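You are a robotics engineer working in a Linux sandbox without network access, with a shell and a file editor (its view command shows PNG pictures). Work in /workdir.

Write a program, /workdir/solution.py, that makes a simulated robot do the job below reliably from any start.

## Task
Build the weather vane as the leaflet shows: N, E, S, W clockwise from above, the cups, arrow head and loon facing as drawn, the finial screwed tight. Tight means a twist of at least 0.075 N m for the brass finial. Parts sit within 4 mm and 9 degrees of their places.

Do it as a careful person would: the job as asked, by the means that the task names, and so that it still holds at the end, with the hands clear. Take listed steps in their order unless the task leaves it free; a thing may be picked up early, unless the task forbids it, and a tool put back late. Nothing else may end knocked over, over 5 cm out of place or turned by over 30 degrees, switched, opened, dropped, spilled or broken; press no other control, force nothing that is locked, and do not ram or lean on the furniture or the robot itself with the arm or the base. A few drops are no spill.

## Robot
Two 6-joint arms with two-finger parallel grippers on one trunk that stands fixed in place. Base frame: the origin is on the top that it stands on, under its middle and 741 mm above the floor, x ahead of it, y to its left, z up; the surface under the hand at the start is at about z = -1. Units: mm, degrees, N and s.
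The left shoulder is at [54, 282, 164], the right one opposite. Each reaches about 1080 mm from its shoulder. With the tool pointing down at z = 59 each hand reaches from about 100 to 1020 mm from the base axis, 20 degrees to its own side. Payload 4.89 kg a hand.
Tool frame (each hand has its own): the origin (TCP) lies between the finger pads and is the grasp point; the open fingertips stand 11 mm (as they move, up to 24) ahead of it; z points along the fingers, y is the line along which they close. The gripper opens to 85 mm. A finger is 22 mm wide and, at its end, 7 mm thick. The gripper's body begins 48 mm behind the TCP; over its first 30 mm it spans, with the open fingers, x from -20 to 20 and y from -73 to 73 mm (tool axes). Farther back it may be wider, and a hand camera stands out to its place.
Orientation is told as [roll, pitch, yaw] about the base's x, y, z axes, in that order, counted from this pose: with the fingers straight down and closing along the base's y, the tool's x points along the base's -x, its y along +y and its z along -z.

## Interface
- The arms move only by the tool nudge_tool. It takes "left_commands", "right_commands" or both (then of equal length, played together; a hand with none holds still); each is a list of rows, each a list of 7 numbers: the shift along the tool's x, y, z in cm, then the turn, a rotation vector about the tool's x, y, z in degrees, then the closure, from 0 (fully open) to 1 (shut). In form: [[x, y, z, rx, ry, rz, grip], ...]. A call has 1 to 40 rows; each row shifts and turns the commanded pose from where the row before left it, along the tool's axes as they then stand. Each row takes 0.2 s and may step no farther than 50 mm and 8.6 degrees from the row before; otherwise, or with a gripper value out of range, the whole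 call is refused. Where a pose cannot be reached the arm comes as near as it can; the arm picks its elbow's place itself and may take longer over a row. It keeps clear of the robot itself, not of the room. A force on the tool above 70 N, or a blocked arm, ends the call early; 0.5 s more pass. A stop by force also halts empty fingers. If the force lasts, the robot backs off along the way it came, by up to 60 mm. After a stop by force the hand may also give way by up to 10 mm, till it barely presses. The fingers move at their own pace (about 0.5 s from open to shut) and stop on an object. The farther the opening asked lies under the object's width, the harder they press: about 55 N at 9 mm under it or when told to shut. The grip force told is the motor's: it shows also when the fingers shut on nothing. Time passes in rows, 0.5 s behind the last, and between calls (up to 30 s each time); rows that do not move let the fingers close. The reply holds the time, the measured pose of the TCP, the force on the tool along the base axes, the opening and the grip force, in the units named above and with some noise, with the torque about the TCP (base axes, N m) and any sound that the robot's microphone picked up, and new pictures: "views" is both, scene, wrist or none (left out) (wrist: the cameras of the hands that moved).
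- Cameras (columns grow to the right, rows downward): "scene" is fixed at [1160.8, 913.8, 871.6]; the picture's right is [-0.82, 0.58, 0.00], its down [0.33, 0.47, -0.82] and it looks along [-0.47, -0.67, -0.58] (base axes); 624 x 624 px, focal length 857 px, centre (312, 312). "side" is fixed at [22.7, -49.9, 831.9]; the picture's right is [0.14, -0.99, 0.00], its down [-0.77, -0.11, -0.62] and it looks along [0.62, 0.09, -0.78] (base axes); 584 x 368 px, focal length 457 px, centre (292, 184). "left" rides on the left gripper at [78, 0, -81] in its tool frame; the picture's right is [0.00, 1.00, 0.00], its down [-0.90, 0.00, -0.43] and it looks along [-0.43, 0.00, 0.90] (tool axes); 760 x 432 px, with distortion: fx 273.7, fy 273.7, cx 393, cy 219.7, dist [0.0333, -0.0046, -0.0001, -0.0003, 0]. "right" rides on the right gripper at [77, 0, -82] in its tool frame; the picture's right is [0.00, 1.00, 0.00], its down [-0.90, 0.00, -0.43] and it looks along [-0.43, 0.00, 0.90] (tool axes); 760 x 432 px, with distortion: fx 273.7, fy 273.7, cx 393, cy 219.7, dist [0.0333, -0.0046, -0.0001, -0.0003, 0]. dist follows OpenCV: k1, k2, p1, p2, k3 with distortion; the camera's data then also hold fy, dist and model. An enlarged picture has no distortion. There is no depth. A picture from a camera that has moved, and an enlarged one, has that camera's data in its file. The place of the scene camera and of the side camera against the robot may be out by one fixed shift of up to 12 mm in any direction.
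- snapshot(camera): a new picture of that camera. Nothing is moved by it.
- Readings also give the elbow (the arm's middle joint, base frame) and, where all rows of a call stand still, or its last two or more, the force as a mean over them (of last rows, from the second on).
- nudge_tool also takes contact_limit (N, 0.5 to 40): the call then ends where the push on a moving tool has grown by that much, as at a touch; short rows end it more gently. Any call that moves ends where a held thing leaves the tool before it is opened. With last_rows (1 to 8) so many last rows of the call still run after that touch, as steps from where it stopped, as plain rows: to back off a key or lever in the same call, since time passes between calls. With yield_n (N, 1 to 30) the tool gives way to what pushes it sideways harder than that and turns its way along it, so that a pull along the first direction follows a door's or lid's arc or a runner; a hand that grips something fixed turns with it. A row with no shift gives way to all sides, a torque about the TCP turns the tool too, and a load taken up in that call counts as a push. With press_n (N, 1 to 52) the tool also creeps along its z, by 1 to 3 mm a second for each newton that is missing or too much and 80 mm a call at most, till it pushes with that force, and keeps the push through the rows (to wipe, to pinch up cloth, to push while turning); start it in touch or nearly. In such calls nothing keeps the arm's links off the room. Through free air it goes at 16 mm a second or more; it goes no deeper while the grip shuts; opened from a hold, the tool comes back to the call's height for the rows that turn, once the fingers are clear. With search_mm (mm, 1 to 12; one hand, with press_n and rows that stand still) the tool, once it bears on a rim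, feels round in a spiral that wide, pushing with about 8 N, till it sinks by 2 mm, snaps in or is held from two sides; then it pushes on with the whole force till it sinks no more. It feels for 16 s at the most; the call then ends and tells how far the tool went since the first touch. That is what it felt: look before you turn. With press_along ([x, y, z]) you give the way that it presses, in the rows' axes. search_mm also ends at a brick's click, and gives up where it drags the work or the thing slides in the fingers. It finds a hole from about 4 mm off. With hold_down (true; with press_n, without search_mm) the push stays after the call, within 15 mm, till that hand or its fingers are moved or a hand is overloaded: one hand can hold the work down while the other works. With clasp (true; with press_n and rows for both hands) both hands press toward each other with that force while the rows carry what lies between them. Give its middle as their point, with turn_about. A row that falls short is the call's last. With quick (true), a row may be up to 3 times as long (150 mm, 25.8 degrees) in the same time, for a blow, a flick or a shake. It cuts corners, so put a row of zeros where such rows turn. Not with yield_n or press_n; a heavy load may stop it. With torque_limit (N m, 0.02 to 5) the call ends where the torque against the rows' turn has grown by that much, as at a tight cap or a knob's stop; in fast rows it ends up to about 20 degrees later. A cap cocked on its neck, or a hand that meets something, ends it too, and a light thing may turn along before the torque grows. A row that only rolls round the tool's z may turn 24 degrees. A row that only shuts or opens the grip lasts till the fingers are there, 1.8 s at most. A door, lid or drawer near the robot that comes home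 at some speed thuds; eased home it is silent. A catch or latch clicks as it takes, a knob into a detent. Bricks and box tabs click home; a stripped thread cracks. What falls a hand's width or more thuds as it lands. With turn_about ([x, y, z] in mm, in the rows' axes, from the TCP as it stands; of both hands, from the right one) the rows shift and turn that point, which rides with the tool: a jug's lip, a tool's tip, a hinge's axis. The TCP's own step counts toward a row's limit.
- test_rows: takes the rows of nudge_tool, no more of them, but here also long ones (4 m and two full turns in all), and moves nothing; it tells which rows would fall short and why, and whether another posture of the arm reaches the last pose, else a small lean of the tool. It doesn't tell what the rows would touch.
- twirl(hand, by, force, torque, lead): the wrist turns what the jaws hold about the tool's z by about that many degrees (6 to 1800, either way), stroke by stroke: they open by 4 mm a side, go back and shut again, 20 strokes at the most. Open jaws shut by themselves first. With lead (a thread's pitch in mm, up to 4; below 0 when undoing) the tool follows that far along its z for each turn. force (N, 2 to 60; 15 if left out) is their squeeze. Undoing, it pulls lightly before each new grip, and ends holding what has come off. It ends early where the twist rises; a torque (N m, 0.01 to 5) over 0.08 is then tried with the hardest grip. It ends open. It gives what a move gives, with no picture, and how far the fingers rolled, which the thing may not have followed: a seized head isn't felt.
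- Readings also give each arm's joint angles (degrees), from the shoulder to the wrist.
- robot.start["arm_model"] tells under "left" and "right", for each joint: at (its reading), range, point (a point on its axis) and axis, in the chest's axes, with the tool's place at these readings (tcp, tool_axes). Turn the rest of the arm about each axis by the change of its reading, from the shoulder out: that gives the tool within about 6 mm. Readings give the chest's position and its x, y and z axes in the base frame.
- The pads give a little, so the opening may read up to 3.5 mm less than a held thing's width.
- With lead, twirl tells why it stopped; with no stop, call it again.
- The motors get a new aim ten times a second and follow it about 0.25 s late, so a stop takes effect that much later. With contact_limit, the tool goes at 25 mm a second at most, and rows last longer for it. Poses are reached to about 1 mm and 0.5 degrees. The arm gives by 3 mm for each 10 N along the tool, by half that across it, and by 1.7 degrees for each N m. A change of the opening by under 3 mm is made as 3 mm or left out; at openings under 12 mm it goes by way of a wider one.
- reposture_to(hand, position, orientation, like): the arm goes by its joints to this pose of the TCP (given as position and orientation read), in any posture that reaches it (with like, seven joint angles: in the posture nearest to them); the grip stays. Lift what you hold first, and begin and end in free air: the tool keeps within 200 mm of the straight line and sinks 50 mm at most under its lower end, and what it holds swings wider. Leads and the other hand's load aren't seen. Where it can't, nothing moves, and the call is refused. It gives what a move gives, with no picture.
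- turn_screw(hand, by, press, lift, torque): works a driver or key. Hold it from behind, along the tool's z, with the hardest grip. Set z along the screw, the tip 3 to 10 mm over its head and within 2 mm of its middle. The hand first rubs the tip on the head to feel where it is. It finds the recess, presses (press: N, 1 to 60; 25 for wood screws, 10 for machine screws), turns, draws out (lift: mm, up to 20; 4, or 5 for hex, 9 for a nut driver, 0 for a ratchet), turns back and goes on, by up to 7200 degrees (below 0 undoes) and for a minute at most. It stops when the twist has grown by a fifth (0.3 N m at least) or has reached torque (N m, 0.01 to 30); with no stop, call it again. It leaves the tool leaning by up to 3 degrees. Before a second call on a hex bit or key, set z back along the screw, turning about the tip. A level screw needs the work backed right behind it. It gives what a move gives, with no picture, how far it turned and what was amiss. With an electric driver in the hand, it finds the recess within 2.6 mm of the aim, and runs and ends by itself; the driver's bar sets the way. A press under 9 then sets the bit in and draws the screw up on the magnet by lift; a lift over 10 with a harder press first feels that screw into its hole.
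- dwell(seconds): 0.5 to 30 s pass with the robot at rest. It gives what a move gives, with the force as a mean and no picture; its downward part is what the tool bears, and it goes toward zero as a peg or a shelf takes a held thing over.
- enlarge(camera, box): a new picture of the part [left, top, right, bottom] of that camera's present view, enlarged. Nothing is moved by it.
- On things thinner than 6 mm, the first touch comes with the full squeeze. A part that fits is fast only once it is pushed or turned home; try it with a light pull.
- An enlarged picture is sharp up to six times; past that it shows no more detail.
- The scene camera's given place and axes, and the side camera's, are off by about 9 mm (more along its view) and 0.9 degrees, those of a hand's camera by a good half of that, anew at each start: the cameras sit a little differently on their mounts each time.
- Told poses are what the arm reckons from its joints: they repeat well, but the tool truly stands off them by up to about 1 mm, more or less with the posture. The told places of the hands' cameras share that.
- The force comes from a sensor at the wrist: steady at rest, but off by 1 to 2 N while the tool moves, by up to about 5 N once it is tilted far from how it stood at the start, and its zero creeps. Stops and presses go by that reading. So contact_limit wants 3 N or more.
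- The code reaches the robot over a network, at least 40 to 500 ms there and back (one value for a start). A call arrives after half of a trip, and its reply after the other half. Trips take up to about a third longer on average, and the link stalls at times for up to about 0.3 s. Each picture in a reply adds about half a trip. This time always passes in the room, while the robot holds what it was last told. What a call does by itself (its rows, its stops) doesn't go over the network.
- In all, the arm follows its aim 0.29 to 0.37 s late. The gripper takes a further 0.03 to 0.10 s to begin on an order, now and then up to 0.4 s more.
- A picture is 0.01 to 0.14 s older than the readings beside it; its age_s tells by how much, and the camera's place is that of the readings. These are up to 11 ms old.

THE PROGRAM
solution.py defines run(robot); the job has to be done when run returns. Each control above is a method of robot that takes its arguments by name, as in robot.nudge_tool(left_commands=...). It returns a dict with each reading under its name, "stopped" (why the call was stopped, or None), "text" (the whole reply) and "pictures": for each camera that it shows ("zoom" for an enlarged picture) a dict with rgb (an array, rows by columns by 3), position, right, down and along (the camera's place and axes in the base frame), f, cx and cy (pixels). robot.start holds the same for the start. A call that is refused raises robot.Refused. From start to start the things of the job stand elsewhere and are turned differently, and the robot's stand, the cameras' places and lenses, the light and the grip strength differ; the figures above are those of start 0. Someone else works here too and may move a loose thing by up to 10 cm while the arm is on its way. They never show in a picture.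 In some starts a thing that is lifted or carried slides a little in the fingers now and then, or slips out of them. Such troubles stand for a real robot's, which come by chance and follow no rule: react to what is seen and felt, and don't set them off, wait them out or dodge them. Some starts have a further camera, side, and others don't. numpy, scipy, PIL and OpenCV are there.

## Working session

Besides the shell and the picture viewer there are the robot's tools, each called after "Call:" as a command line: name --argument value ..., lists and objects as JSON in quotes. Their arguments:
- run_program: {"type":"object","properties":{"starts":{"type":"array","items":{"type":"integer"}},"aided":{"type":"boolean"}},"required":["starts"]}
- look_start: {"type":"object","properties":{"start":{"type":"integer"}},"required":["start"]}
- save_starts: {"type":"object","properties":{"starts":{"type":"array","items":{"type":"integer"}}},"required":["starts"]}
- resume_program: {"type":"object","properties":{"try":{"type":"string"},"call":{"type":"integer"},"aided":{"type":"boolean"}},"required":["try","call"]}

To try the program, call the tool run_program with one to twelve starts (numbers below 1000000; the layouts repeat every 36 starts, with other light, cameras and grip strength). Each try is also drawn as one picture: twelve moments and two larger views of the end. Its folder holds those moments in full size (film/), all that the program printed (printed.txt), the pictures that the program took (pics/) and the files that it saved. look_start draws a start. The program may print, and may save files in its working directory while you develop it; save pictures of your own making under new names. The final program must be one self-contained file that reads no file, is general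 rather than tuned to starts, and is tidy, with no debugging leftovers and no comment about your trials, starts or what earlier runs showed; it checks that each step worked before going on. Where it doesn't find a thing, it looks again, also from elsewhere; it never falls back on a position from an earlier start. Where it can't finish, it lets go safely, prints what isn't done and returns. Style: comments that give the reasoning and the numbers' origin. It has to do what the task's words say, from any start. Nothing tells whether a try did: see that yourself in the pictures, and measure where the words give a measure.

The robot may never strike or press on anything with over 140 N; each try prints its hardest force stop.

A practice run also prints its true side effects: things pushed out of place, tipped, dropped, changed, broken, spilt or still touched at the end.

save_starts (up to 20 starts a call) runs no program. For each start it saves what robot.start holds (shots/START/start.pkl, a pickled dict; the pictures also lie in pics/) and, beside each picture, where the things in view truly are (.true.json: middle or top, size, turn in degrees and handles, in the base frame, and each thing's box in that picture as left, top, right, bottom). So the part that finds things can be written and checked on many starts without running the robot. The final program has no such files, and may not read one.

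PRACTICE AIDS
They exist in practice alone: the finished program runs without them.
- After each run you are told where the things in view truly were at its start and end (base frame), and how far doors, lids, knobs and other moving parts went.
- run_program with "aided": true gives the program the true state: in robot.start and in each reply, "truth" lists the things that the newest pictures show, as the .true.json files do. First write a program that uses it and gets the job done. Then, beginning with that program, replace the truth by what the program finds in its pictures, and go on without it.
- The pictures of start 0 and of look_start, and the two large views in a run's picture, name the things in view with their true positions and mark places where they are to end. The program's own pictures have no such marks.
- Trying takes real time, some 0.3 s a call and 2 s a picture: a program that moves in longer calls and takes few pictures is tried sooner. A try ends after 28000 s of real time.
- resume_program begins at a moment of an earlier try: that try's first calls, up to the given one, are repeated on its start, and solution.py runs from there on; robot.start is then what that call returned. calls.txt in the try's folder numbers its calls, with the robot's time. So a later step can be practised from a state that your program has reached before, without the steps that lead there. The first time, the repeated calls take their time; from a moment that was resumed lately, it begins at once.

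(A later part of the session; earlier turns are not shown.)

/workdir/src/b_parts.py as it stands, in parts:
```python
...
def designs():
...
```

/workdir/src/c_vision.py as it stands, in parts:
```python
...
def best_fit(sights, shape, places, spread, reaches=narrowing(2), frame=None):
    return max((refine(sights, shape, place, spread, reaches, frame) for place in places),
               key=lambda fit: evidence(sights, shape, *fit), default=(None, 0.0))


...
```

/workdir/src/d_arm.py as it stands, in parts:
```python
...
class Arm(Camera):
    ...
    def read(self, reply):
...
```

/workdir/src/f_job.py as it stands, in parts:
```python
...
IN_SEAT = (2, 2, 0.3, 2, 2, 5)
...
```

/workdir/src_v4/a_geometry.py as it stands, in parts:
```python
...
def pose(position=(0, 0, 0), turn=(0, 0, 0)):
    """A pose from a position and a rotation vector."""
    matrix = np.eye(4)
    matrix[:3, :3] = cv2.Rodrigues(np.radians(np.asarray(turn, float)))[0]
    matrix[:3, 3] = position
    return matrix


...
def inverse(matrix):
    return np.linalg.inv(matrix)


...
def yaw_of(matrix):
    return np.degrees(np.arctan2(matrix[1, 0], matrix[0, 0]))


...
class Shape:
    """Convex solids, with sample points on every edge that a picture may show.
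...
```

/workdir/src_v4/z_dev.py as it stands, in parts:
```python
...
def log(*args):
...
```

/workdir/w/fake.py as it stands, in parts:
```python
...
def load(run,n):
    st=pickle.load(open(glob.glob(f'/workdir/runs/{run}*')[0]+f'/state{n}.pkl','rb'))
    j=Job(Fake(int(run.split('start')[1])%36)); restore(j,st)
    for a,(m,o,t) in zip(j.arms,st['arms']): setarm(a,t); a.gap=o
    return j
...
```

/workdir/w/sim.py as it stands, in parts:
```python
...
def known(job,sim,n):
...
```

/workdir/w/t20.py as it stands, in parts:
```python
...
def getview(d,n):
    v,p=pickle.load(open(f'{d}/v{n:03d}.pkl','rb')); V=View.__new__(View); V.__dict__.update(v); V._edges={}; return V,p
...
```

```bash
cd /workdir && cat w/sim.py; echo ------; cat w/drops.py; echo -----; cat w/dev.py w/ed.py build.py
```

```text
"""Offline stand-in: python3 sim.py LAYOUT [seed=..] [slip=p] [move=p] [slide=p] [only=name,..] [from=N]"""
import os
os.environ['OMP_NUM_THREADS']=os.environ['OPENBLAS_NUM_THREADS']='1'
import sys,pickle,glob,time,traceback,shutil
sys.path.insert(0,'/workdir/w')
for f in sorted(glob.glob('/workdir/src/[a-z]_*.py')): exec(compile(open(f).read(),f,'exec'))
cv2.setNumThreads(1)
from tab import truth
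Lf=pickle.load(open('/workdir/w/leaf36.pkl','rb'))
LAY={'bar':[(0,-156,0)],'cross':[(-196,40,-45)],'rotor':[(205.5,53.8,-90)],'sleeve':[(-264,-73,0)],'loon':[(323,-156,0)],'skirt':[(-284,-146,0)],
 'large ball':[(-196,-146,0)],'small ball':[(196,-68.5,0)],'finial':[(-136,-83,0)],'ring':[(284,-68,0)],'arrow':[(196,-156,0)],'cup':[(381,-68,0),(381,5,0),(381,78,0)]}
COL={'hole':(12,8,8),'foot':(70,70,75),'leaflet':(225,225,215),'stand':(120,85,50),'skirt':(190,95,55),'large ball':(190,95,55),'small ball':(190,95,55),'cup':(190,95,55),
 'cross':(60,60,60),'rotor':(60,60,60),'bar':(60,60,60),'sleeve':(60,60,60),'loon':(60,60,60),'board':(190,180,160)}
class T:
    def __init__(s,name,shape,place,part=None): s.name,s.shape,s.place,s.part,s.on=name,shape,place,part,None
_faces={}
def faces(shape):
    if id(shape) not in _faces:
        out=[]
        for so in shape.solids:
            h=ConvexHull(so); out.append((so,h.simplices,h.equations))
        _faces[id(shape)]=(shape,out)
    return _faces[id(shape)][1]
def render(items,cam,f,c,size,rng,k=2):
    W,H=size[0]*k,size[1]*k; f=f*k; c=np.array(c)*k-0.5
    img=np.empty((H,W,3),np.uint8); img[:]=(70,110,85); Z=np.zeros((H,W),np.float32)
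    for name,shape,place in items:
        M=inverse(cam)@place; col=np.array(COL.get(name,(170,120,20)),float)
        for ns,(so,tri,eq) in enumerate(faces(shape)):
            if name=='foot': col=np.array([(90,90,95),(30,30,30),(70,70,70),(130,130,130),(50,50,50),(235,235,240)][min(ns,5)],float)
            P=carry(M,so)
            if P[:,2].min()<8: continue
            px=c+f*P[:,:2]/P[:,2:]
            lo=np.maximum(np.floor(px.min(0)).astype(int),0); hi=np.minimum(np.ceil(px.max(0)).astype(int)+1,(W,H))
            if (hi<=lo).any(): continue
            n=eq[:,:3]@M[:3,:3].T; d=(n*P[tri[:,0]]).sum(1); fr=np.flatnonzero(d<0)
            ids=np.zeros((hi[1]-lo[1],hi[0]-lo[0]),np.uint16); q=np.round((px-lo)*16).astype(np.int32)
            for j in fr: cv2.fillConvexPoly(ids,q[tri[j]],int(j)+1,8,4)
            yy,xx=np.nonzero(ids); j=ids[yy,xx]-1; yy+=lo[1]; xx+=lo[0]
            a=(n/d[:,None]).astype(np.float32)
            iz=np.clip(a[j,0]*((xx-c[0])/f)+a[j,1]*((yy-c[1])/f)+a[j,2],1/P[:,2].max(),1/P[:,2].min())
            m=iz>Z[yy,xx]; yy,xx,j=yy[m],xx[m],j[m]; Z[yy,xx]=iz[m]
            sh=0.6+0.45*(eq[:,:3]@place[:3,:3].T)@unit(np.array([.3,.5,.8]))
            img[yy,xx]=np.clip(sh[:,None]*col,0,255).astype(np.uint8)[j]
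    img=cv2.GaussianBlur(cv2.resize(img,tuple(size),interpolation=cv2.INTER_AREA),(0,0),0.8)
    return np.clip(img+rng.integers(-3,4,img.shape,dtype=np.int16),0,255).astype(np.uint8)
class Sim:
    class Refused(Exception): pass
    def __init__(s,i,seed=0,slip=0,move=0,slide=0,only=None):
        s.rng=rng=np.random.default_rng([i,seed]); s.p=dict(slip=slip,move=move,slide=slide); s.only=only
        s.start=pickle.load(open(f'/workdir/shots/{i}/start.pkl','rb'))
        F,sc,P,_=Lf[i]; s.sc=sc; s.F=F; s.z=F[2,3]; s.t=0
        P=pose((*P[:2,3],s.z-5))@spin(yaw_of(P)); s.home=P
        s.foot=T('foot',Shape(foot_solids(),scale=sc,step=2),F); s.leaf=T('leaflet',Shape(leaflet_solids(),step=6),P)
        s.board=[('board',Shape([box((x,x+60),(y,y+55),(-5,0)) for x in range(-420,420,60) for y in range(-200,130,55)],scale=sc/.96,step=100),F)]
        s.things=[s.foot,s.leaf]; lay={k:list(v) for k,v in LAY.items()}
        for n,y in zip(rng.permutation(list('NESW')),(-155.5,-77.5,1,79)): lay[n]=[(-376.5,y,0)]
        cs=[Thing('foot',None)]
        for d,(_,c,seat) in zip(designs(),steps()):
            p=Part(d,sc,next(t for t in cs if t.name==c),seat); cs.append(p)
            x,y,a=lay[d.name].pop(); base=F@pose(np.array((x,y,0))*sc/.973)@spin(a)
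            s.things.append(T(d.name,p.shape,base@p.laid_out,p))
            s.things[-1].holes=d.rims and Shape([np.vstack([r-n,r+.15*n]) for r,n in d.rims],scale=sc)
            if p.stand: s.things.append(T('stand',p.stand.shape,base))
        s.arms={}
        for side in('left','right'):
            a=Arm(s,side); a.chain.allowed=a.chain.range.copy(); a.err=pose(rng.normal(0,3,3),rng.normal(0,.3,3)); a.held=None; a.tw=0.; a.fz=0; s.arms[side]=a
        s.scene=Camera(s,'scene'); s.scene.err=pose(rng.normal(0,7,3),rng.normal(0,.6,3))
        s.turned=0; s.hits={}; s.moved=set(); s.events=[]
    def note(s,*a):
        log('## SIM',*a); s.events.append(' '.join(_fmt(x) for x in a))
    def reply(s,stopped=None,**k):
        r=dict(stopped=stopped,text='',time_s=s.t,**k)
        for side,a in s.arms.items():
            ang=np.zeros(7); ang[a.chain.joints]=a.angles
            r.update({side+'_position':a.tool[:3,3].copy(),side+'_orientation':Rotation.from_matrix((a.tool@STRAIGHT_DOWN)[:3,:3]).as_euler('xyz',True),
              side+'_finger_gap':a.gap,side+'_ft_force':s.rng.normal(0,.3,3)+(0,0,a.fz),side+'_torque':s.rng.normal(0,.012,3)+(0,0,a.tw),side+'_joint angles':ang})
        return r
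    def dwell(s,seconds): s.t+=seconds; return s.reply()
    def enlarge(s,camera,box):
        a=s.arms.get(camera,s.scene); L=a.lens; l,t,r,b=box; H,W=L['rgb'].shape[:2]; assert 0<=l<r<=W and 0<=t<b<=H,box
        k=W/(r-l); f=L['f']*k; c=((L['cx']-l)*k,(L['cy']-t)*k); size=(W,round((b-t)*k)); cam=a.tool@a.mount
        items=s.board+[(t.name,t.shape,t.place) for t in s.things]+[('bar',(fingers_shape if h is a else hand_shape)(round(h.gap)),h.tool) for h in s.arms.values()]
        items+=[('hole',t.holes,t.place) for t in s.things if getattr(t,'holes',0)]
        s.t+=.5
        return s.reply(pictures={'zoom':dict(rgb=render(items,cam@a.err,f,c,size,s.rng),position=cam[:3,3],right=cam[:3,0],down=cam[:3,1],along=cam[:3,2],f=f,cx=c[0],cy=c[1])})
    def test_rows(s,**k):
        (key,rows),=k.items(); a=s.arms[key.split('_')[0]]; tool=a.tool; assert len(rows)<=40
        for r in rows:
            tool=tool@pose(np.array(r[:3])*10,r[3:6])
            if a.chain.solve(tool) is None: return dict(text='would fall short')
        return dict(text='ok')
    def seats(s,t):
        c=next(x for x in s.things if x.name==t.part.carrier.name)
        return [c.place@x.part.seat for x in s.things if x.name==t.name]
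    def support(s,t):
        """(z of the origin at which it bears, final pose or None)"""
        p=t.place
        if t is s.leaf: return s.z-5,pose((*p[:2,3],s.z-5))@spin(yaw_of(p))
        for fl in t.part.flips:
            q=p@fl
            if angle_between(q[:3,2],UP)>25: continue
            for seat in s.seats(t):
                d=np.linalg.norm((q-seat)[:2,3])
                if d<3 and q[2,3]>seat[2,3]-3:
                    up=max(9*s.sc-s.turned/360*1.2,0) if t.name=='finial' else 0
                    best=min(t.part.lookalikes(seat),key=lambda x:distance(x,q)[1])
                    if distance(best,q)[1]>12 and not s.hits.get(t.name): s.hits[t.name]=1; s.note('BAD turn at seat',t.name,distance(best,q)[1])
                    return seat[2,3]+up+p[2,3]-q[2,3],shifted(seat,(0,0,up))
                if d<9 and q[2,3]>seat[2,3]+t.part.depth-2: return seat[2,3]+t.part.depth+p[2,3]-q[2,3],None
            if t.part.stand:
                for h in s.things:
                    if h.name=='stand' and np.linalg.norm((q-h.place)[:2,3])<3:
                        r=min((h.place@spin(y)@t.part.laid_out for y in(0,90,180,270)),key=lambda x:distance(x,q)[1]); return r[2,3]+p[2,3]-q[2,3],r
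        return p[2,3]-(carry(p,t.shape.corners)[:,2].min()-s.z),None
    def settle(s,t):
        side=-t.place[2,:3]; r=t.shape.lying(max([-UP,*t.shape.stable_sides()],key=lambda n:n@side))
        mid=carry(t.place,t.shape.middle); y=yaw_of(t.place@inverse(r)); r=spin(y)@r
        t.place=shifted(r,(*(mid-carry(r,t.shape.middle))[:2],s.z))
    def free(s,t,place,gap=3,also=()):
        tree=cKDTree(np.vstack([carry(o.place,o.shape.skin) for o in s.things if o is not t and o not in also]))
        q=carry(inverse(s.F)@place,t.shape.corners)
        return tree.query(carry(place,t.shape.skin))[0].min()>gap and np.abs(q[:,0]).max()<415 and -195<q[:,1].min() and q[:,1].max()<125 and np.abs(q[:,:2]).max(1).min()>66
    def fall(s,t):
        z,fin=s.support(t)
        if fin is not None and t.place[2,3]-z<max(t.part.depth,25): t.place=fin; s.note('slip, fell back',t.name); return
        h=t.place[2,3]-s.z
        for n in range(400):
            rests=t.part.rests
            k=s.rng.choice([0,s.rng.integers(1,3),s.rng.integers(len(rests))],p=[.3,.6,.1] if t.part.fold else [.4,0,.6]); r=spin(s.rng.uniform(0,360))@rests[k%len(rests)]
            if t.name in('cross','rotor','bar','skirt') and s.rng.random()<.9: r=spin(s.rng.uniform(0,360))
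            p=shifted(r,(*(t.place[:2,3]+s.rng.normal(0,15+h/5+n/3,2)),s.z))
            if s.free(t,p,1.5): t.place=p; s.note('slip',t.name,'h',h,inverse(s.F)@p); return
        raise RuntimeError('no place')
    def wants(s,kind,t): return t.part and (not s.only or t.name in s.only) and (kind,id(t)) not in s.moved and (s.moved.add((kind,id(t))) or s.rng.random()<s.p[kind])
    def grip(s,a,op):
        if a.held:
            t,H,w=a.held
            if op>w+.5:
                a.held=None; a.gap=op; a.tw=0; a.fz=0; z,fin=s.support(t)
                if t.place[2,3]-z>8: s.note('DROP',t.name,t.place[2,3]-z)
                if fin is not None: t.place=fin
                else: s.settle(t)
            return
        if op<a.gap:
            for t in s.things:
                q=carry(inverse(a.tool)@t.place,t.shape.skin)
                for g in np.arange(a.gap,op,-.5):
                    tip=fingertip(g); m=(np.abs(q[:,0])<11)&(q[:,2]<tip)&(q[:,2]>tip-37)&(np.abs(q[:,1])<a.gap/2+1)
                    if not m.any():
                        if np.linalg.norm(q,axis=1).min()>60: break
                        continue
                    w=np.ptp(q[m,1])
                    if w>=g-.5:
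                        off=(q[m,1].max()+q[m,1].min())/2
                        if not t.part and t is not s.leaf: s.note('BAD grip on',t.name)
                        onmast=t.name=='finial' and s.support(t)[1] is not None
                        if not onmast: t.place=a.tool@pose((0,-off,0))@inverse(a.tool)@t.place
                        w-=2.5*(t.name=='skirt'); a.held=(t,inverse(a.tool)@t.place,w); a.gap=w-.3; a.went=0; a.onmast=onmast
                        a.slip=s.rng.choice([s.rng.uniform(5,130),s.rng.uniform(5,500)]) if not onmast and s.wants('slip',t) else 1e9
                        a.slide=s.rng.uniform(5,300) if not onmast and s.wants('slide',t) else 1e9
                        return
        a.gap=op
    def bump(s,a):
        hand=hand_shape(round(a.gap)); L=a.chain.limbs(a.angles); inv=inverse(a.tool)
        held=a.held[0] if a.held else None
        for t in s.things:
            if t is held: continue
            mid=carry(t.place,t.shape.middle); ds={}
            if np.linalg.norm(mid-carry(a.tool,hand.middle))<t.shape.radius+hand.radius:
                q=carry(inv@t.place,t.shape.points); q=q[((q>hand.corners.min(0))&(q<hand.corners.max(0))).all(1)]
                if len(q): ds['hand']=hand.depth(q).max()-.5
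            if (np.linalg.norm(L[:,:3]-mid,axis=1)-L[:,3]).min()<t.shape.radius: ds['limb']=(L[:,3]-cdist(L[:,:3],carry(t.place,t.shape.points[::3])).min(1)).max()-8
            if held and np.linalg.norm(mid-carry(held.place,held.shape.middle))<t.shape.radius+held.shape.radius and (held is s.leaf or s.support(held)[1] is None):
                ds['load']=held.shape.depth(carry(inverse(held.place)@t.place,t.shape.points[::2])).max()-.7
            for k,d in ds.items():
                if d>0 and d>s.hits.get((k,t.name),0)+.5: s.hits[k,t.name]=d; s.note('HIT',a.name,k,t.name,d)
        d=s.z-carry(a.tool,hand.corners)[:,2].min()
        if d>0 and d>s.hits.get('board',0)+.5: s.hits['board']=d; s.note('HIT board',d)
    def nudge_tool(s,contact_limit=None,torque_limit=None,**k):
        (key,rows),=k.items(); a=s.arms[key.split('_')[0]]; s.t+=.9
        if not 1<=len(rows)<=40: raise s.Refused('rows')
        for r in rows:
            if np.linalg.norm(r[:3])>5.001 or np.linalg.norm(r[3:6])>(24 if np.abs(r[:5]).max()<1e-6 else 8.6) or not 0<=r[6]<=1: raise s.Refused(f'row {r}')
        for r in rows:
            s.t+=.2; s.grip(a,85*(1-r[6])); A=a.tool; B=A@pose(np.array(r[:3])*10,r[3:6]); mm,deg=distance(A,B)
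            if mm+deg<1e-6: continue
            ang=a.chain.solve(B)
            if ang is None: s.note('SHORT',B); continue
            a.tool,a.angles=B,ang
            if a.held and a.onmast:
                t=a.held[0]; end=9*s.sc/1.2*360; s.turned=min(s.turned+r[5],end+3); t.place=s.support(t)[1]
                a.tw=np.interp(s.turned-end,(-20,-12,0,3),(.025,.09,.09,.45))*np.sign(r[5]) if r[5] else a.tw
                if torque_limit and a.tw>torque_limit+.01: return s.reply('the torque grew')
            elif a.held:
                t,H,w=a.held; t.place=B@H; z,_=s.support(t); a.went+=mm; a.fz=0
                if t.place[2,3]<z:
                    over=z-t.place[2,3]; t.place=shifted(t.place,(0,0,over)); a.fz=over*3.3
                    if over>1.9 and contact_limit: a.tool=shifted(B,(0,0,over-.5)); return s.reply('touch as much as was asked')
                    if over>4: s.note('PRESS',t.name,over)
                if a.went>a.slide:
                    a.slide=1e9; d=pose(s.rng.normal(0,2.5,3)*(1,0,1),(0,s.rng.normal(0,6),0)); a.held=(t,d@H,w); t.place=B@d@H; s.note('slide',t.name,d)
                if a.went>a.slip:
                    a.held=None; a.gap=85*(1-r[6]); s.fall(t); return s.reply('the held thing left the tool')
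            else:
                if a.gap<1 and abs(B[2,3]-A[2,3])<.2 and mm>.1:
                    for t in s.things:
                        while t.part and t.place[2,3]<s.z+60 and np.linalg.norm((t.place-B)[:3,3])<160 and fingers_shape(0).depth(carry(inverse(B)@t.place,t.shape.skin)).max()>0:
                            t.place=shifted(t.place,unit((B-A)[:3,3]*(1,1,0))*.5)
                for t in s.things:
                    if t.part and t.place[2,3]<s.z+20 and np.linalg.norm((t.place-B)[:3,3])<120 and B[2,3]<A[2,3] and s.wants('move',t):
                        h=[x for x in s.things if x.name=='stand' and np.linalg.norm((x.place-t.place)[:2,3])<3]
                        for n in range(100):
                            d=pose(carry(spin(s.rng.uniform(0,360)),(s.rng.uniform(20,100),0,0)))@pose(t.place[:3,3],(0,0,s.rng.normal(0,20)))@pose(-t.place[:3,3])
                            if s.free(t,d@t.place,10,h):
                                for x in (t,*h): x.place=d@x.place
                                s.note('moved',t.name,inverse(s.F)@t.place); break
            s.bump(a)
        return s.reply()
    def verdict(s):
        bad=[t.name for t in s.things if t.part and not any(distance(q,t.place@fl)[0]<2 and (not t.part.fold or distance(q,t.place)[1]<9) for seat in s.seats(t) for q in t.part.lookalikes(seat) for fl in t.part.flips)]
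        if distance(s.leaf.place,s.home)[0]>40: bad.append('leaflet')
        return bad
def known(job,sim,n):
    "skip the set-up, and the first n parts"
    job.scale=sim.sc; job.board=sim.F; job.foot=Thing('foot',sim.foot.shape,sim.F,4); job.leaflet=Thing('leaflet',sim.leaf.shape,sim.home); job.leaflet_home=sim.home
    for d,(_,c,seat) in zip(designs(),steps()): job.parts.append(Part(d,sim.sc,next(t for t in (job.foot,*job.parts) if t.name==c),seat))
    for k,(p,t) in enumerate(zip(job.parts,[t for t in sim.things if t.part])):
        p.stands_at(t.place)
        if k<n: t.place=p.place=p.target; p.seated=True
    for a in job.arms:
        b=sim.arms[a.name]; a.mounting_error=b.err; b.tool=job.parking(a); b.angles=b.chain.solve(b.tool)
    for a in job.arms: a.read(sim.reply())
    job.prepare=lambda:None; job.scene.mounting_error=sim.scene.err
def one(i,o):
    tag=f"/tmp/sim/{i}_{o.get('seed',0)}"; shutil.rmtree(tag,ignore_errors=True); os.makedirs(tag); os.chdir(tag); _n[0]=0; _calls[:]=[0,0]
    sim=Sim(i,int(o.get('seed',0)),*(float(o.get(k,0)) for k in('slip','move','slide')),o['only'].split(',') if 'only' in o else None); t=time.time()
    import io,contextlib; out=io.StringIO()
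    try:
        with contextlib.redirect_stdout(out):
            job=Job(_Counting(sim))
            if 'from' in o: known(job,sim,int(o['from']))
            if 'to' in o:
                try:
                    for p in job.parts[int(o['from']):int(o['to'])+1]: snap(job); job.persist(job.fit,p,tries=4)
                except Mishap as m: print('Stopped',m)
            else: job.run()
    except Exception: out.write(''.join(traceback.format_exc().splitlines(True)[-8:]))
    bad=sim.verdict()
    if 'to' in o:
        for p in job.parts[int(o['to'])+1:]:
            if p.name in bad: bad.remove(p.name)
        bad=[b for b in bad if b!='leaflet']
    print(f"== {tag} {'OK' if not bad else 'FAIL '+str(bad)} calls {_calls[0]} t {sim.t:.0f} cpu {time.time()-t:.0f}\n"+''.join('   '+e+'\n' for e in sim.events[:30])+out.getvalue().replace('The weather vane is built.\n',''),end='',flush=True)
if __name__=='__main__':
    o=dict(a.split('=') for a in sys.argv[2:])
    for i in eval('['+sys.argv[1]+']'): one(i,o)
------
"python3 drops.py SEEDS PARTINDICES : one forced slip per case"
from sim import *
names=[n for n,_,_ in steps()]
for seed in eval('['+sys.argv[1]+']'):
    for k in eval('['+sys.argv[2]+']'):
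        one((seed*7+k*5)%36,{'seed':seed*100+k,'from':k,'to':k,'slip':1,**dict(a.split('=') for a in sys.argv[3:])})
-----
import sys, pickle, glob
sys.path.insert(0,'/workdir/w')
for f in sorted(glob.glob('/workdir/src/[a-z]_*.py')): exec(compile(open(f).read(),f,'exec'))
def log(*a): print(' '.join(_fmt(x) for x in a if not isinstance(x,(View,Shape))))
def dump(*a): pass
from orth import orth, ld, sheet
np.set_printoptions(precision=2,suppress=True,linewidth=200)
def draw(view,items,k=1,crop=False,name=''):
    im=cv2.resize(view.rgb[:,:,::-1],None,fx=k,fy=k,interpolation=cv2.INTER_CUBIC); im=(255*(im/255.)**0.75).astype('u1')
    allp=[]
    for it in items:
        o=Outline(view,it[0],it[1],it[2] if len(it)>2 else (),most=3000)
        for p in o.pixels: cv2.circle(im,tuple(int(v) for v in np.round(((p+.5)*k-.5)*8)),8,(0,255,0),-1,cv2.LINE_AA,3)
        allp.append(o.pixels)
    if crop:
        p=np.vstack(allp)*k
        if len(p):
            lo=np.maximum(p.min(0)-20,0).astype(int); hi=(p.max(0)+20).astype(int); im=im[lo[1]:hi[1],lo[0]:hi[0]].copy()
    cv2.putText(im,name,(3,14),0,.5,(255,0,255),2)
    return im
def fixed(pic,D):
    c=camera_pose(pic)@D; p=dict(pic); p.update(position=c[:3,3],right=c[:3,0],down=c[:3,1],along=c[:3,2]); return p
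fmt=_fmt
def sub(p,*pairs):
    p='/workdir/src/'+p
    s=open(p).read()
    for a,b in pairs:
        assert s.count(a)==1,(p,a,s.count(a))
        s=s.replace(a,b)
    open(p,'w').write(s)
def cut(p,a,b,new):
    p='/workdir/src/'+p
    s=open(p).read(); assert s.count(a)==1,(a,s.count(a))
    i=s.index(a); j=s.index(b,i) if b else len(s)
    open(p,'w').write(s[:i]+new+s[j:])
import sys,glob,re
dev='final' not in sys.argv
out=''
for f in sorted(glob.glob('/workdir/src/[a-y]_*.py')):
    out+=open(f).read()
if dev:
    try: out+='\n\n'+open('/workdir/src/z_dev.py').read()
    except FileNotFoundError: pass
    if len(sys.argv)>2:
        import pickle,numpy as np
        f=glob.glob(f'/workdir/runs/{sys.argv[1]}*')[0]+f'/state{sys.argv[2]}.pkl'
        st=pickle.load(open(f,'rb'))
        for l in st['lens']+([st['scene'][0]] if st.get('scene') else []): l['rgb']=np.zeros((*l['rgb'].shape[:2],0),'u1')
        out=out.replace('#RESUME_HERE','RESUME=%r'%pickle.dumps(st)); print('resume at call',st['calls'],f)
        if len(sys.argv)>3: out+=open(sys.argv[3]).read()
else:
    out=''.join(l for l in out.splitlines(True) if not l.rstrip().endswith('# dev'))
open('/workdir/solution.py','w').write(out)
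compile(out,'solution.py','exec'); print(len(out.splitlines()),'lines', 'dev' if dev else 'final')
```

```bash
cd /workdir/w && mkdir -p /tmp/o && (python3 sim.py '23,25' > /tmp/o/a1.txt 2>&1 &) ; python3 sim.py '27' > /tmp/o/a2.txt 2>&1; python3 drops.py 7 2 >> /tmp/o/a2.txt 2>&1; sleep 100; cat /tmp/o/a1.txt /tmp/o/a2.txt
```

```text
Still running in the background as job /tmp/bash_jobs.1000/ed9173247fb6 (pid 5395).
```

```bash
cat /tmp/o/a1.txt /tmp/o/a2.txt; ls /tmp/sim | tail -3; tail -30 /tmp/sim/23_702/log.txt | cut -c1-200
```

```text
== /tmp/sim/23_0 OK calls 766 t 1171 cpu 181
The finial is tight, at 0.19 N m.
== /tmp/sim/25_0 OK calls 792 t 1201 cpu 210
The finial is tight, at 0.13 N m.
== /tmp/sim/27_0 OK calls 758 t 1140 cpu 175
The finial is tight, at 0.16 N m.
9_502
9_615
9_805
  seek [[114.0, -91.0]] #22
  seek [] #23
  seek [] #24
  seek [] #25
  seek [] #26
  seek [] #27
  seek [] #28
  seek [] #29
found bar 0.93 (-0.0 -158.3 -0.0 |-0.0 -0.0 -0.0)
found rotor 0.92 (208.5 54.5 0.0 |0.0 -0.0 -90.0)
found cross 0.89 (120.0 -90.1 -0.0 |0.0 -0.0 -66.0)
found sleeve 0.97 (-267.8 -74.2 0.0 |0.0 -0.0 -92.4)
  identify N [0.00 0.55 0.00 0.00 0.00 0.00 0.00 0.66 0.69 0.82] (-382.0 1.0 14.0 |0.1 0.0 0.1) #30
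  identify N [0.00 0.55 0.00 0.00 0.00 0.00 0.00 0.66 0.69 0.82] (-382.0 1.0 14.0 |0.1 0.0 0.1) #31
  identify W [0.00 0.56 0.00 0.00 0.00 0.00 0.79 0.63 0.62] (-382.0 80.1 13.9 |0.1 0.1 -0.1) #32
  identify W [0.00 0.56 0.00 0.00 0.00 0.00 0.79 0.63 0.62] (-382.0 80.1 13.9 |0.1 0.1 -0.1) #33
  identify S [0.00 0.00 0.00 0.59 0.00 0.00 0.86 0.69] (-382.0 -157.7 14.0 |-0.1 0.2 -0.3) #34
  identify S [0.00 0.00 0.00 0.59 0.00 0.00 0.86 0.69] (-382.0 -157.7 14.0 |-0.1 0.2 -0.3) #35
  identify E [0.00 0.00 0.00 0.00 0.00 0.00 0.82] (-381.9 -78.7 14.0 |-0.1 -0.2 0.1) #36
  identify E [0.00 0.00 0.00 0.00 0.00 0.00 0.82] (-381.9 -78.7 14.0 |-0.1 -0.2 0.1) #37
  identify finial [0.93 0.00 0.00 0.60 0.00 0.00] (-137.9 -84.3 0.1 |0.3 -0.4 -91.5) #38
  identify finial [0.93 0.00 0.00 0.60 0.00 0.00] (-137.9 -84.3 0.1 |0.3 -0.4 -91.5) #39
  identify cup [0.00 0.00 0.00 0.00 0.93] (386.0 4.8 14.2 |-0.6 1.3 -0.2) #40
  identify cup [0.00 0.00 0.00 0.00 0.93] (386.0 4.8 14.2 |-0.6 1.3 -0.2) #41
  identify cup [0.00 0.00 0.00 0.00 0.93] (386.0 78.7 14.2 |-1.1 1.2 -0.6) #42
  identify cup [0.00 0.00 0.00 0.00 0.93] (386.0 78.7 14.2 |-1.1 1.2 -0.6) #43
  identify loon [0.65 0.90 0.00 0.00 0.00] (327.7 -158.3 14.0 |0.0 0.0 0.0) #44
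  identify loon [0.65 0.90 0.00 0.00 0.00] (327.7 -158.3 14.0 |0.0 0.0 0.0) #45
  identify arrow [0.92 0.00 0.00 0.00] (198.9 -158.3 14.0 |-0.1 -0.2 0.1) #46
  identify arrow [0.92 0.00 0.00 0.00] (198.9 -158.3 14.0 |-0.1 -0.2 0.1) #47
```

```bash
head -40 /tmp/sim/23_702/log.txt | cut -c1-200; sleep 60; cat /tmp/o/a2.txt
```

```text
== call 0 t 0 cpu 1.78 wall 1.68
plan cross right tilts 50.00 50.00 cam 0.77 width 44.62 pinch [-7.0, 0.0, 17.23]
  close 0.93 (-0.0 -0.0 0.0 |0.0 -0.0 0.0) #1
  shut 44.37 44.62 (-0.0 -0.0 0.0 |0.0 0.0 -0.0) [0.03, -0.11, 0.18]
  track foot 0.96 (0.0 -0.1 -0.0 |-0.0 0.0 -0.0) #2
## SIM slip cross h 275.99 (151.9 -103.7 13.8 |180.0 0.0 -30.0)
   stop: the held thing left the tool
!! the right arm was stopped: the held thing left the tool
== call 13 t 17.20 cpu 6.22 wall 6.58
!! lost at (21.2 21.2 276.0 |-0.0 0.0 -0.0)
  seek [[175.0, -131.0] [128.0, -85.0]] #3
  identify cross [0.70] (151.8 -103.5 0.2 |-0.0 0.0 -30.0) #4
  identify cross [0.70] (151.8 -103.5 0.2 |-0.0 0.0 -30.0) #5
  identify cross [0.70 0.94] (151.9 -103.8 13.9 |-180.0 0.0 150.0) #6
  identify cross [0.70 0.94] (151.9 -103.8 13.9 |-180.0 0.0 150.0) #7
room left -36.61 98.64
card 1.70 [-0.2, -0.24, -0.38]
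leaflet 0.99 (297.0 -40.1 2.2 |-0.0 -0.0 92.1) #8
plan cross left
plan cross left
plan cross left
plan cross left
plan cross left
plan cross left
plan cross left
plan cross left
plan cross left
plan cross left tilts 49.99 60.00 cam 0.77 width 44.62 pinch [-7.0, 0.0, 18.73]
plan cross left tilts 49.99 60.00 cam 0.77 width 44.62 pinch [-7.0, 0.0, 18.73]
  close 0.97 (0.1 -0.1 -0.0 |-0.0 -0.0 -0.0) #9
  shut 44.38 44.62 (0.0 -0.0 0.0 |-0.0 0.0 0.0) [-0.7, -0.29, -0.01]
  held 0.93 (0.1 0.1 0.1 |-0.0 0.1 0.0) 44.38 #10
  side 0.43 0.94 #11
  free 0.94 0.94 (0.0 0.0 0.2 |-0.0 0.1 0.0)
  free 0.94 0.94 (0.0 0.0 0.2 |-0.0 0.0 0.0)
  down 6.50 (4.3 -4.3 2.2 |0.0 0.0 0.0) [-0.21, -0.19, -0.3] 44.38
  down -1.50 (-1.0 1.0 -0.5 |0.0 0.0 0.0) [0.1, 0.05, 4.58] 44.38
  seek [[113.0, -97.0]] #12
  seek [[114.0, -91.0]] #13
  seek [[112.0, -97.0]] #14
== /tmp/sim/27_0 OK calls 758 t 1140 cpu 175
The finial is tight, at 0.16 N m.
== /tmp/sim/23_702 OK calls 291 t 478 cpu 444
   slip cross h 275.99 (151.9 -103.7 13.8 |180.0 0.0 -30.0)
   HIT left load small ball 6.02
Trying again, since the right arm was stopped: the held thing left the tool.
```

```bash
cd /workdir/w && python3 - <<'E'
s=open('sim.py').read()
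s=s.replace("""    import io,contextlib; out=io.StringIO()
""","""    import io,contextlib; out=io.StringIO()
    def vanish():
        if 'gone' in o: next(t for t in sim.things if t.name==o['gone']).place=pose((3000,0,-700))
    if 'from' not in o: vanish()
""").replace("""            if 'from' in o: known(job,sim,int(o['from']))
""","""            if 'from' in o: known(job,sim,int(o['from'])); vanish()
""")
open('sim.py','w').write(s)
E
(python3 sim.py 3 from=12 gone=ring seed=1 > /tmp/o/b1.txt 2>&1 &); (python3 drops.py 12 2,12 > /tmp/o/b2.txt 2>&1; python3 drops.py 9 12 >> /tmp/o/b2.txt 2>&1 &) ; cat t20.py | head -20; grep -n -E "#(8[0-9]|9[0-9]|10[0-3])$|!!|== call" ../runs/026_start207/log.txt | sed -n 1,80p | cut -c1-170 | tail -42
```

```text
from dev import *
import re
def getview(d,n):
    v,p=pickle.load(open(f'{d}/v{n:03d}.pkl','rb')); V=View.__new__(View); V.__dict__.update(v); V._edges={}; return V,p
if __name__=='__main__':
  for run in sys.argv[1:]:
    d=glob.glob(f'/workdir/runs/{run}*')[0]; st=pickle.load(open(sorted(glob.glob(d+'/state*.pkl'))[0],'rb')); s=st['scale']
    D={x.name:x for x in designs()}
    for l in open(d+'/log.txt'):
        m=re.match(r'plan (.*) (left|right) tilts.*pinch (.*)',l)
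        if m: name,side,pinch=m[1],m[2],eval(m[3])
        m=re.match(r'  held (\S+) .*\) (\S+) #(\d+)',l)
        if m:
            V,p=getview(d,int(m[3])); place=p[-1]; tool=V.told@inverse(st['mount'][side=='left']); sh=Shape(D[name].solids,D[name].rims,s)
            frame=tool@pose(pinch); sights=[(V,[(fingers_shape(round(float(m[2]))),tool)])]; out=[]
            for shifts,turns in (([0],(0,8,-8)),((0,8,-8),(0,12,-12,24,-24))):
                starts=[frame@pose((x,0,z),(0,t,0))@inverse(frame)@place for x,z,t in product(shifts,shifts,turns)]
                sl,b=best_fit(sights,sh,starts,(4,1,4,1.5,8,3),narrowing(6),frame); out.append('%.2f '%b+fmt(inverse(frame)@sl@inverse(place)@frame))
            print('%-10s'%name,m[1],*out,m[3])
189:  side 0.53 0.93 #95
193:  track rotor 0.96 (0.5 -0.1 -0.2 |-0.3 -0.1 -0.1) #96
194:  track cup 0.86 (-0.5 -0.9 -0.1 |-1.8 0.9 -6.8) #97
196:!! askew cup 1.90 6.77
197:  close 0.76 (-0.3 0.0 0.0 |0.0 0.1 -5.5) #98
199:  track rotor 0.89 (-0.4 -0.3 -0.0 |-0.2 -0.4 -1.5) #99
200:  track cup 0.81 (0.3 -2.2 -0.0 |-1.4 -1.5 -6.9) #100
201:== call 524 t 993.70 cpu 154.65 wall 1675.64
203:  close 0.92 (-0.2 0.3 -0.0 |-0.0 -0.0 -2.1) #101
205:  track foot 0.86 (-0.5 -0.6 -0.0 |0.0 -0.0 -0.0) #102
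206:  held 0.92 (0.0 -0.7 0.4 |-0.0 0.2 0.0) 28.90 #103
213:== call 550 t 1040.70 cpu 157.16 wall 1739.62
225:== call 578 t 1086.70 cpu 160.95 wall 1797.45
237:== call 605 t 1138.60 cpu 163.47 wall 1858.50
250:== call 631 t 1179.30 cpu 165.78 wall 1932.44
263:== call 658 t 1218.80 cpu 168.01 wall 2002.05
273:  free 0.65 0.91 (-1.3 -0.3 3.1 |0.2 -0.7 -0.7) !! slid #135
348:!! the cup isn't at its place
349:== call 898 t 1725.90 cpu 185.90 wall 3125.11
365:!! the right arm was stopped: stopped in row 20 (right hand): the held thing left the tool; the commanded pose is now the measured one
366:== call 956 t 1938.30 cpu 276.23 wall 3435.64
367:!! lost at (-209.7 -33.1 38.3 |75.4 -1.5 -21.1)
382:!! the cup slipped out
383:== call 993 t 2000.70 cpu 284.41 wall 3501.87
384:!! sound heard thud
385:!! lost at (-1.6 -56.7 146.8 |0.2 0.1 -92.0)
389:!! askew cup 15.92 -0.21
397:!! askew cup 0.02 6.93
401:!! the fingers missed the cup
402:== call 1026 t 2063.70 cpu 288.28 wall 3576.91
412:!! the cup isn't at its place
413:== call 1046 t 2103.80 cpu 292.75 wall 3612.20
437:!! there is no way to bring the cup to its place
438:== call 1083 t 2290.30 cpu 452.32 wall 4058.96
459:!! there is no way to bring the cup to its place
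460:== call 1112 t 2471.00 cpu 584.73 wall 4434.34
481:!! there is no way to bring the cup to its place
482:== call 1140 t 2648.30 cpu 717.53 wall 4820.11
503:!! there is no way to bring the cup to its place
504:== call 1169 t 2831.30 cpu 860.69 wall 5241.50
525:!! there is no way to bring the cup to its place
526:== call 1197 t 3007.40 cpu 987.15 wall 5628.59
```

```bash
cd /workdir/w && sed -n 186,202p ../runs/026_start207/log.txt | cut -c1-170; sed -n 340,440p ../runs/026_start207/log.txt | cut -c1-170
```

```text
  track foot 0.92 (-0.2 0.7 -0.0 |0.0 -0.0 -0.1) #92
  track rotor 0.94 (-0.1 0.3 -0.3 |-0.6 -0.3 0.3) #93
  held 0.90 (0.5 -0.3 0.4 |0.3 -0.2 -0.0) 15.20 #94
  side 0.53 0.93 #95
  free 0.91 0.90 (0.8 -0.2 -0.1 |0.4 -0.9 -0.7)
  down 5.67 (-0.1 0.2 5.6 |0.2 0.2 -0.2) [-0.2, -0.2, 0.9] 15.20
  down -1.50 (-0.1 0.4 -1.6 |0.3 0.2 -0.2) [-0.1, -0.8, 1.5] 15.20
  track rotor 0.96 (0.5 -0.1 -0.2 |-0.3 -0.1 -0.1) #96
  track cup 0.86 (-0.5 -0.9 -0.1 |-1.8 0.9 -6.8) #97
plan cup left tilts 1.55 1.55 cam 0.01 width 15.87 pinch [0.0, 0.0, 11.28]
!! askew cup 1.90 6.77
  close 0.76 (-0.3 0.0 0.0 |0.0 0.1 -5.5) #98
  shut 16.30 15.87 (-0.2 -1.4 -0.3 |0.4 0.2 -0.4) [-3.5, 1.4, 2.9]
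  track rotor 0.89 (-0.4 -0.3 -0.0 |-0.2 -0.4 -1.5) #99
  track cup 0.81 (0.3 -2.2 -0.0 |-1.4 -1.5 -6.9) #100
== call 524 t 993.70 cpu 154.65 wall 1675.64
plan small ball left tilts 0.00 0.01 cam -0.00 width 29.87 pinch [-0.0, 0.0, 14.51]
  track S 0.75 (0.1 -0.5 -0.1 |-0.3 0.7 -0.1) #143
  track cross 0.85 (-0.1 -0.0 -0.1 |-0.0 0.1 0.0) #144
  track W 0.84 (-0.3 0.0 -0.1 |-0.2 0.8 -0.0) #145
  track rotor 0.90 (-0.0 0.7 0.3 |0.5 -0.2 -0.6) #146
  track cup 0.00 (-0.3 -0.1 -0.0 |0.3 -0.2 -0.3) #147
  track cup 0.26 (1.5 1.0 0.0 |0.3 -0.3 1.4) #148
  track cup 0.26 (-1.6 0.6 0.0 |-1.8 -0.0 -0.0) #149
  track cup 0.15 (1.1 0.9 -0.0 |0.1 0.0 0.8) #150
!! the cup isn't at its place
== call 898 t 1725.90 cpu 185.90 wall 3125.11
  seek [[104.0, -52.0]] #151
  seek [] #152
  seek [] #153
  seek [[-178.0, -60.0]] #154
  identify cup [0.00 0.87] (-191.7 -57.9 6.2 |74.3 0.3 101.5) #155
  identify cup [0.00 0.87] (-191.7 -57.9 6.2 |74.3 0.3 101.5) #156
plan cup right
plan cup right
plan cup right
plan cup right
plan cup right tilts 0.74 1.78 cam -0.01 width 31.73 pinch [-0.0, 0.0, 14.35]
plan cup right tilts 0.74 1.78 cam -0.01 width 31.73 pinch [-0.0, 0.0, 14.35]
  close 0.90 (-0.3 0.1 -0.2 |-0.0 0.1 0.0) #157
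  shut 31.50 31.73 (0.1 -0.4 0.2 |-0.1 -0.0 0.5) [0.5, 0.3, -1.1]
   stop: stopped in row 20 (right hand): the held thing left the tool; the comm
!! the right arm was stopped: stopped in row 20 (right hand): the held thing left the tool; the commanded pose is now the measured one
== call 956 t 1938.30 cpu 276.23 wall 3435.64
!! lost at (-209.7 -33.1 38.3 |75.4 -1.5 -21.1)
  seek [[-343.0, -151.0] [-341.0, -81.0] [-214.0, -46.0] [-337.0, -15.0]] #158
  identify cup [0.00 0.88] (-201.3 -48.8 6.7 |75.6 0.0 -113.9) #159
  identify cup [0.00 0.88] (-201.3 -48.8 6.7 |75.6 0.0 -113.9) #160
plan cup right tilts 50.59 25.28 cam -0.77 width 31.73 pinch [9.0, 0.0, 21.35]
  close 0.95 (0.1 -0.0 0.1 |0.0 -0.0 -0.0) #161
  shut 31.50 31.73 (-0.2 0.4 -0.4 |0.0 -0.0 -0.2) [-2.2, -0.8, -2.8]
  track foot 0.92 (0.1 -0.3 -0.0 |-0.0 -0.0 -0.3) #162
  track rotor 0.89 (-0.0 -0.4 0.5 |0.3 0.8 0.4) #163
  held 0.95 (0.3 0.0 0.1 |-0.0 0.1 0.2) 31.50 #164
  side 0.56 0.87 #165
  free 0.91 0.92 (0.3 0.1 0.2 |-0.7 0.2 -0.0)
  down 5.67 (0.2 0.1 5.7 |0.2 -0.0 -0.1) [1.1, -1.0, -0.9] 31.50
   stop: stopped in row 7 (right hand): the held thing left the tool; the comma
  down -1.50 (0.1 0.5 -1.0 |0.2 -0.1 -0.1) [1.4, -1.3, -0.8] 23.60
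!! the cup slipped out
== call 993 t 2000.70 cpu 284.41 wall 3501.87
!! sound heard thud
!! lost at (-1.6 -56.7 146.8 |0.2 0.1 -92.0)
  track rotor 0.75 (0.3 0.3 0.1 |0.5 0.1 -14.3) #166
  track cup 0.93 (0.2 0.6 0.2 |-0.5 -1.0 0.2) #167
plan cup right tilts 0.72 0.72 cam -0.01 width 15.87 pinch [-0.0, 0.0, 11.28]
!! askew cup 15.92 -0.21
  close 0.98 (-0.0 -0.0 0.0 |-0.0 0.0 -0.2) #168
  shut 15.60 15.87 (-0.4 -0.1 -0.1 |0.0 0.1 -0.2) [0.5, 0.6, -1.1]
  track rotor 0.92 (-0.4 -0.5 -0.1 |1.2 -0.2 -0.0) #169
  track cup 0.97 (0.2 0.2 -0.1 |-1.2 0.7 0.2) #170
  track rotor 0.91 (0.0 -0.0 -0.0 |0.1 -0.6 0.0) #171
  track cup 0.66 (0.4 -0.5 -0.1 |1.0 0.8 4.6) #172
plan cup right tilts 37.04 37.04 cam 0.60 width 31.73 pinch [0.0, 0.0, 10.35]
!! askew cup 0.02 6.93
  close 0.88 (0.8 -0.4 -0.0 |-0.0 -0.2 5.2) #173
   stop: touch
  shut 43.70 31.73 (18.4 -0.0 -24.3 |-0.1 -0.0 0.1) [-0.9, -1.6, -2.4]
!! the fingers missed the cup
== call 1026 t 2063.70 cpu 288.28 wall 3576.91
  identify cup [0.94] (49.3 27.2 147.7 |0.1 0.3 28.4) #174
  identify cup [0.94] (49.3 27.2 147.7 |0.1 0.3 28.4) #175
  track rotor 0.68 (0.2 0.3 0.1 |-1.5 0.9 0.1) #176
  track cup 0.94 (-0.7 0.4 0.4 |-1.3 0.6 -0.0) #177
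  track rotor 0.67 (0.0 -0.0 0.0 |-0.2 0.0 -0.0) #178
  track cup 0.39 (-1.0 -0.6 -0.0 |-0.5 -0.3 6.1) #179
  track cup 0.22 (0.7 -0.7 -0.1 |0.8 -0.8 3.5) #180
  track cup 0.34 (-0.8 1.2 0.1 |-0.8 0.3 -6.2) #181
  track cup 0.40 (-0.4 -0.5 -0.0 |-0.4 -1.7 7.4) #182
!! the cup isn't at its place
== call 1046 t 2103.80 cpu 292.75 wall 3612.20
  seek [] #183
  seek [[-48.0, -22.0] [-94.0, 50.0] [3.0, 53.0] [95.0, 113.0]] #184
  identify cup [0.56] (-25.6 -25.8 33.8 |0.8 -9.3 150.7) #185
  identify cup [0.56] (-25.6 -25.8 33.8 |0.8 -9.3 150.7) #186
  identify cup [0.56 0.89] (-22.4 -32.0 17.1 |80.1 13.7 -115.6) #187
  identify cup [0.56 0.89] (-22.4 -32.0 17.1 |80.1 13.7 -115.6) #188
plan cup right
plan cup right
plan cup right
plan cup right
plan cup right
plan cup right
plan cup right
room left -29.55 92.67
card 2.70 [-0.7, -1.4, -6.2]
leaflet 0.98 (307.3 -66.9 -1.7 |-0.0 -0.0 90.7) #189
plan cup left
plan cup left
plan cup left
plan cup left
plan cup left
plan cup left
plan cup left
!! there is no way to bring the cup to its place
== call 1083 t 2290.30 cpu 452.32 wall 4058.96
  seek [[-44.0, -54.0]] #190
  identify cup [0.00 0.92] (-22.2 -32.2 16.9 |79.5 14.1 -115.9) #191
```

```bash
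cd /workdir/w && cat > t60.py <<'E'
from t20 import *
import re
def go(run,pat):
    d=glob.glob(f'/workdir/runs/{run}*')[0]; st=pickle.load(open(sorted(glob.glob(d+'/state*.pkl'))[0],'rb')); s=st['scale']
    D={x.name:Shape(x.solids,x.rims,s) for x in designs()}
    for l in open(d+'/log.txt'):
        m=re.match(r'  track (%s) (\S+) (\(.*\)) #(\d+)'%pat,l)
        if m and float(m[2])>.6:
            V,p=getview(d,int(m[4])); start=p[1]@inverse(p[0]); sh=D[m[1]]
            scr=[]
            a=best_fit([(V,scr)],sh,[start],(*IN_SEAT[:5],0)); b=best_fit([(V,scr)],sh,[start],IN_SEAT)
            y=yaw_of(inverse(start)@b[0])
            if abs(y)>2.5 or b[1]-a[1]>.03: print(run,m[1],m[4],m[2],'unturned %.2f free %.2f yaw %.1f'%(a[1],b[1],y))
for r in sys.argv[1:]: go(r,'cup|N|E|S|W|loon|arrow')
E
python3 t60.py 026_start20{0,1,2,4,6,7,8,9} 026_start21{0,1}; cat /tmp/o/b1.txt /tmp/o/b2.txt
```

```text
026_start200 E 45 0.64 unturned 0.48 free 0.64 yaw 3.3
026_start200 cup 94 0.87 unturned 0.84 free 0.85 yaw -3.8
026_start200 cup 153 0.82 unturned 0.51 free 0.52 yaw 5.8
026_start201 cup 144 0.95 unturned 0.32 free 0.35 yaw 6.8
026_start201 arrow 150 0.94 unturned 0.67 free 0.65 yaw -4.2
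026_start202 loon 158 0.61 unturned 0.91 free 0.61 yaw 3.0
026_start204 E 55 0.90 unturned 0.86 free 0.90 yaw -2.3
026_start206 E 44 0.71 unturned 0.53 free 0.70 yaw 2.4
026_start206 cup 76 0.90 unturned 0.90 free 0.88 yaw -3.5
026_start206 cup 90 0.92 unturned 0.89 free 0.89 yaw -3.8
026_start206 cup 140 0.89 unturned 0.71 free 0.80 yaw 4.0
026_start207 cup 90 0.84 unturned 0.80 free 0.84 yaw -5.5
026_start207 cup 97 0.86 unturned 0.88 free 0.86 yaw -6.5
026_start207 cup 100 0.81 unturned 0.75 free 0.78 yaw -6.8
026_start207 cup 172 0.66 unturned 0.70 free 0.70 yaw 4.9
026_start208 E 44 0.68 unturned 0.55 free 0.67 yaw 2.6
026_start208 cup 76 0.91 unturned 0.87 free 0.87 yaw -6.5
026_start208 E 133 0.87 unturned 0.80 free 0.82 yaw -2.6
026_start208 cup 139 0.79 unturned 0.36 free 0.38 yaw 7.7
026_start208 cup 143 0.83 unturned 0.54 free 0.59 yaw 4.8
026_start209 arrow 153 0.87 unturned 0.56 free 0.58 yaw 4.9
026_start210 S 52 0.89 unturned 0.85 free 0.89 yaw 0.7
026_start210 cup 84 0.92 unturned 0.88 free 0.91 yaw -2.9
026_start210 arrow 120 0.85 unturned 0.79 free 0.83 yaw -1.4
026_start210 cup 140 0.94 unturned 0.85 free 0.86 yaw 3.2
== /tmp/sim/22_1202 OK calls 69 t 102 cpu 19
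   slip cross h 89.77 (-206.6 -0.1 13.3 |-180.0 0.0 179.4)
Trying again, since the right arm was stopped: the held thing left the tool.
== /tmp/sim/0_1212 OK calls 57 t 82 cpu 12
   slip small ball h 22.50 (207.4 -47.9 5.8 |-20.1 -36.4 52.8)
Trying again, since the left arm was stopped: the held thing left the tool.
== /tmp/sim/15_912 OK calls 59 t 78 cpu 13
   slip small ball h 41.70 (187.4 -83.8 22.5 |136.6 44.5 112.0)
Trying again, since the left arm was stopped: the held thing left the tool.
```

```bash
cd /workdir && grep -n -B3 "sound" runs/026_start*/log.txt | cut -c1-190 | head -70; grep -n -i "thud" runs/026_start207/calls.txt | head; sed -n 510,530p runs/026_start207/calls.txt | cut -c1-200
```

```text
runs/026_start200/log.txt-232-plan loon left tilts 0.00 0.44 cam 0.00 width 4.82 pinch [0.0, 0.0, 11.28]
runs/026_start200/log.txt-233-  close 0.90 (-0.3 -0.3 -0.0 |0.0 -0.0 -0.0) #110
runs/026_start200/log.txt-234-  shut 4.90 4.82 (-0.5 -0.1 -0.7 |-0.0 -0.3 0.1) [0.5, -0.1, -0.3]
runs/026_start200/log.txt:235:!! sound heard thud
--
runs/026_start201/log.txt-107-plan W right tilts 0.07 0.21 cam -0.00 width 5.72 pinch [0.0, 0.0, 11.3]
runs/026_start201/log.txt-108-  close 0.89 (0.1 0.3 -0.0 |-0.0 -0.0 0.1) #52
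runs/026_start201/log.txt-109-  shut 5.50 5.72 (0.0 0.4 0.1 |-0.1 -0.4 -0.2) [-0.5, -0.4, -0.6]
runs/026_start201/log.txt:110:!! sound heard thud
--
runs/026_start204/log.txt-200-plan cup left tilts 0.00 0.25 cam 0.00 width 16.44 pinch [0.0, 0.0, 11.27]
runs/026_start204/log.txt-201-  close 0.93 (-0.4 1.7 0.0 |-0.0 -0.0 -0.8) #95
runs/026_start204/log.txt-202-  shut 16.00 16.44 (0.3 -0.7 -0.0 |-0.1 -0.2 -0.3) [0.0, -0.1, 1.9]
runs/026_start204/log.txt:203:!! sound heard thud
--
runs/026_start207/log.txt-175-plan cup left tilts 1.91 1.91 cam 0.03 width 15.87 pinch [0.0, 0.0, 11.28]
runs/026_start207/log.txt-176-!! askew cup -0.43 6.02
runs/026_start207/log.txt-177-  close 0.80 (-0.3 -0.1 -0.0 |0.1 0.1 -5.9) #88
runs/026_start207/log.txt:178:!! sound heard thud
--
runs/026_start207/log.txt-381-  down -1.50 (0.1 0.5 -1.0 |0.2 -0.1 -0.1) [1.4, -1.3, -0.8] 23.60
runs/026_start207/log.txt-382-!! the cup slipped out
runs/026_start207/log.txt-383-== call 993 t 2000.70 cpu 284.41 wall 3501.87
runs/026_start207/log.txt:384:!! sound heard thud
510 976.9 s enlarge
511 977.6 s enlarge
512 978.4 s test_rows
513 979.6 s nudge_tool
514 980.9 s nudge_tool
515 981.3 s enlarge
516 984.8 s nudge_tool
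517 986.0 s nudge_tool
518 987.4 s nudge_tool
519 988.9 s nudge_tool
520 990.2 s nudge_tool
521 992.1 s nudge_tool
522 993.7 s nudge_tool
523 994.0 s enlarge
524 994.8 s enlarge
525 996.8 s test_rows
526 1003.3 s nudge_tool
527 1004.7 s nudge_tool
528 1005.1 s enlarge
529 1008.5 s nudge_tool
530 1009.7 s nudge_tool
```

```bash
cat /tmp/o/b1.txt; tail -5 /tmp/sim/3_1/log.txt | cut -c1-150; grep -E "!!|==" /tmp/sim/3_1/log.txt
```

```text
  seek [] #21
  seek [] #22
  seek [] #23
  seek [] #24
  seek [] #25
== call 0 t 0 cpu 1.82 wall 1.75
== call 39 t 53.50 cpu 7.00 wall 7.38
!! the ring is no longer where it was
== call 44 t 59.70 cpu 10.03 wall 10.79
```

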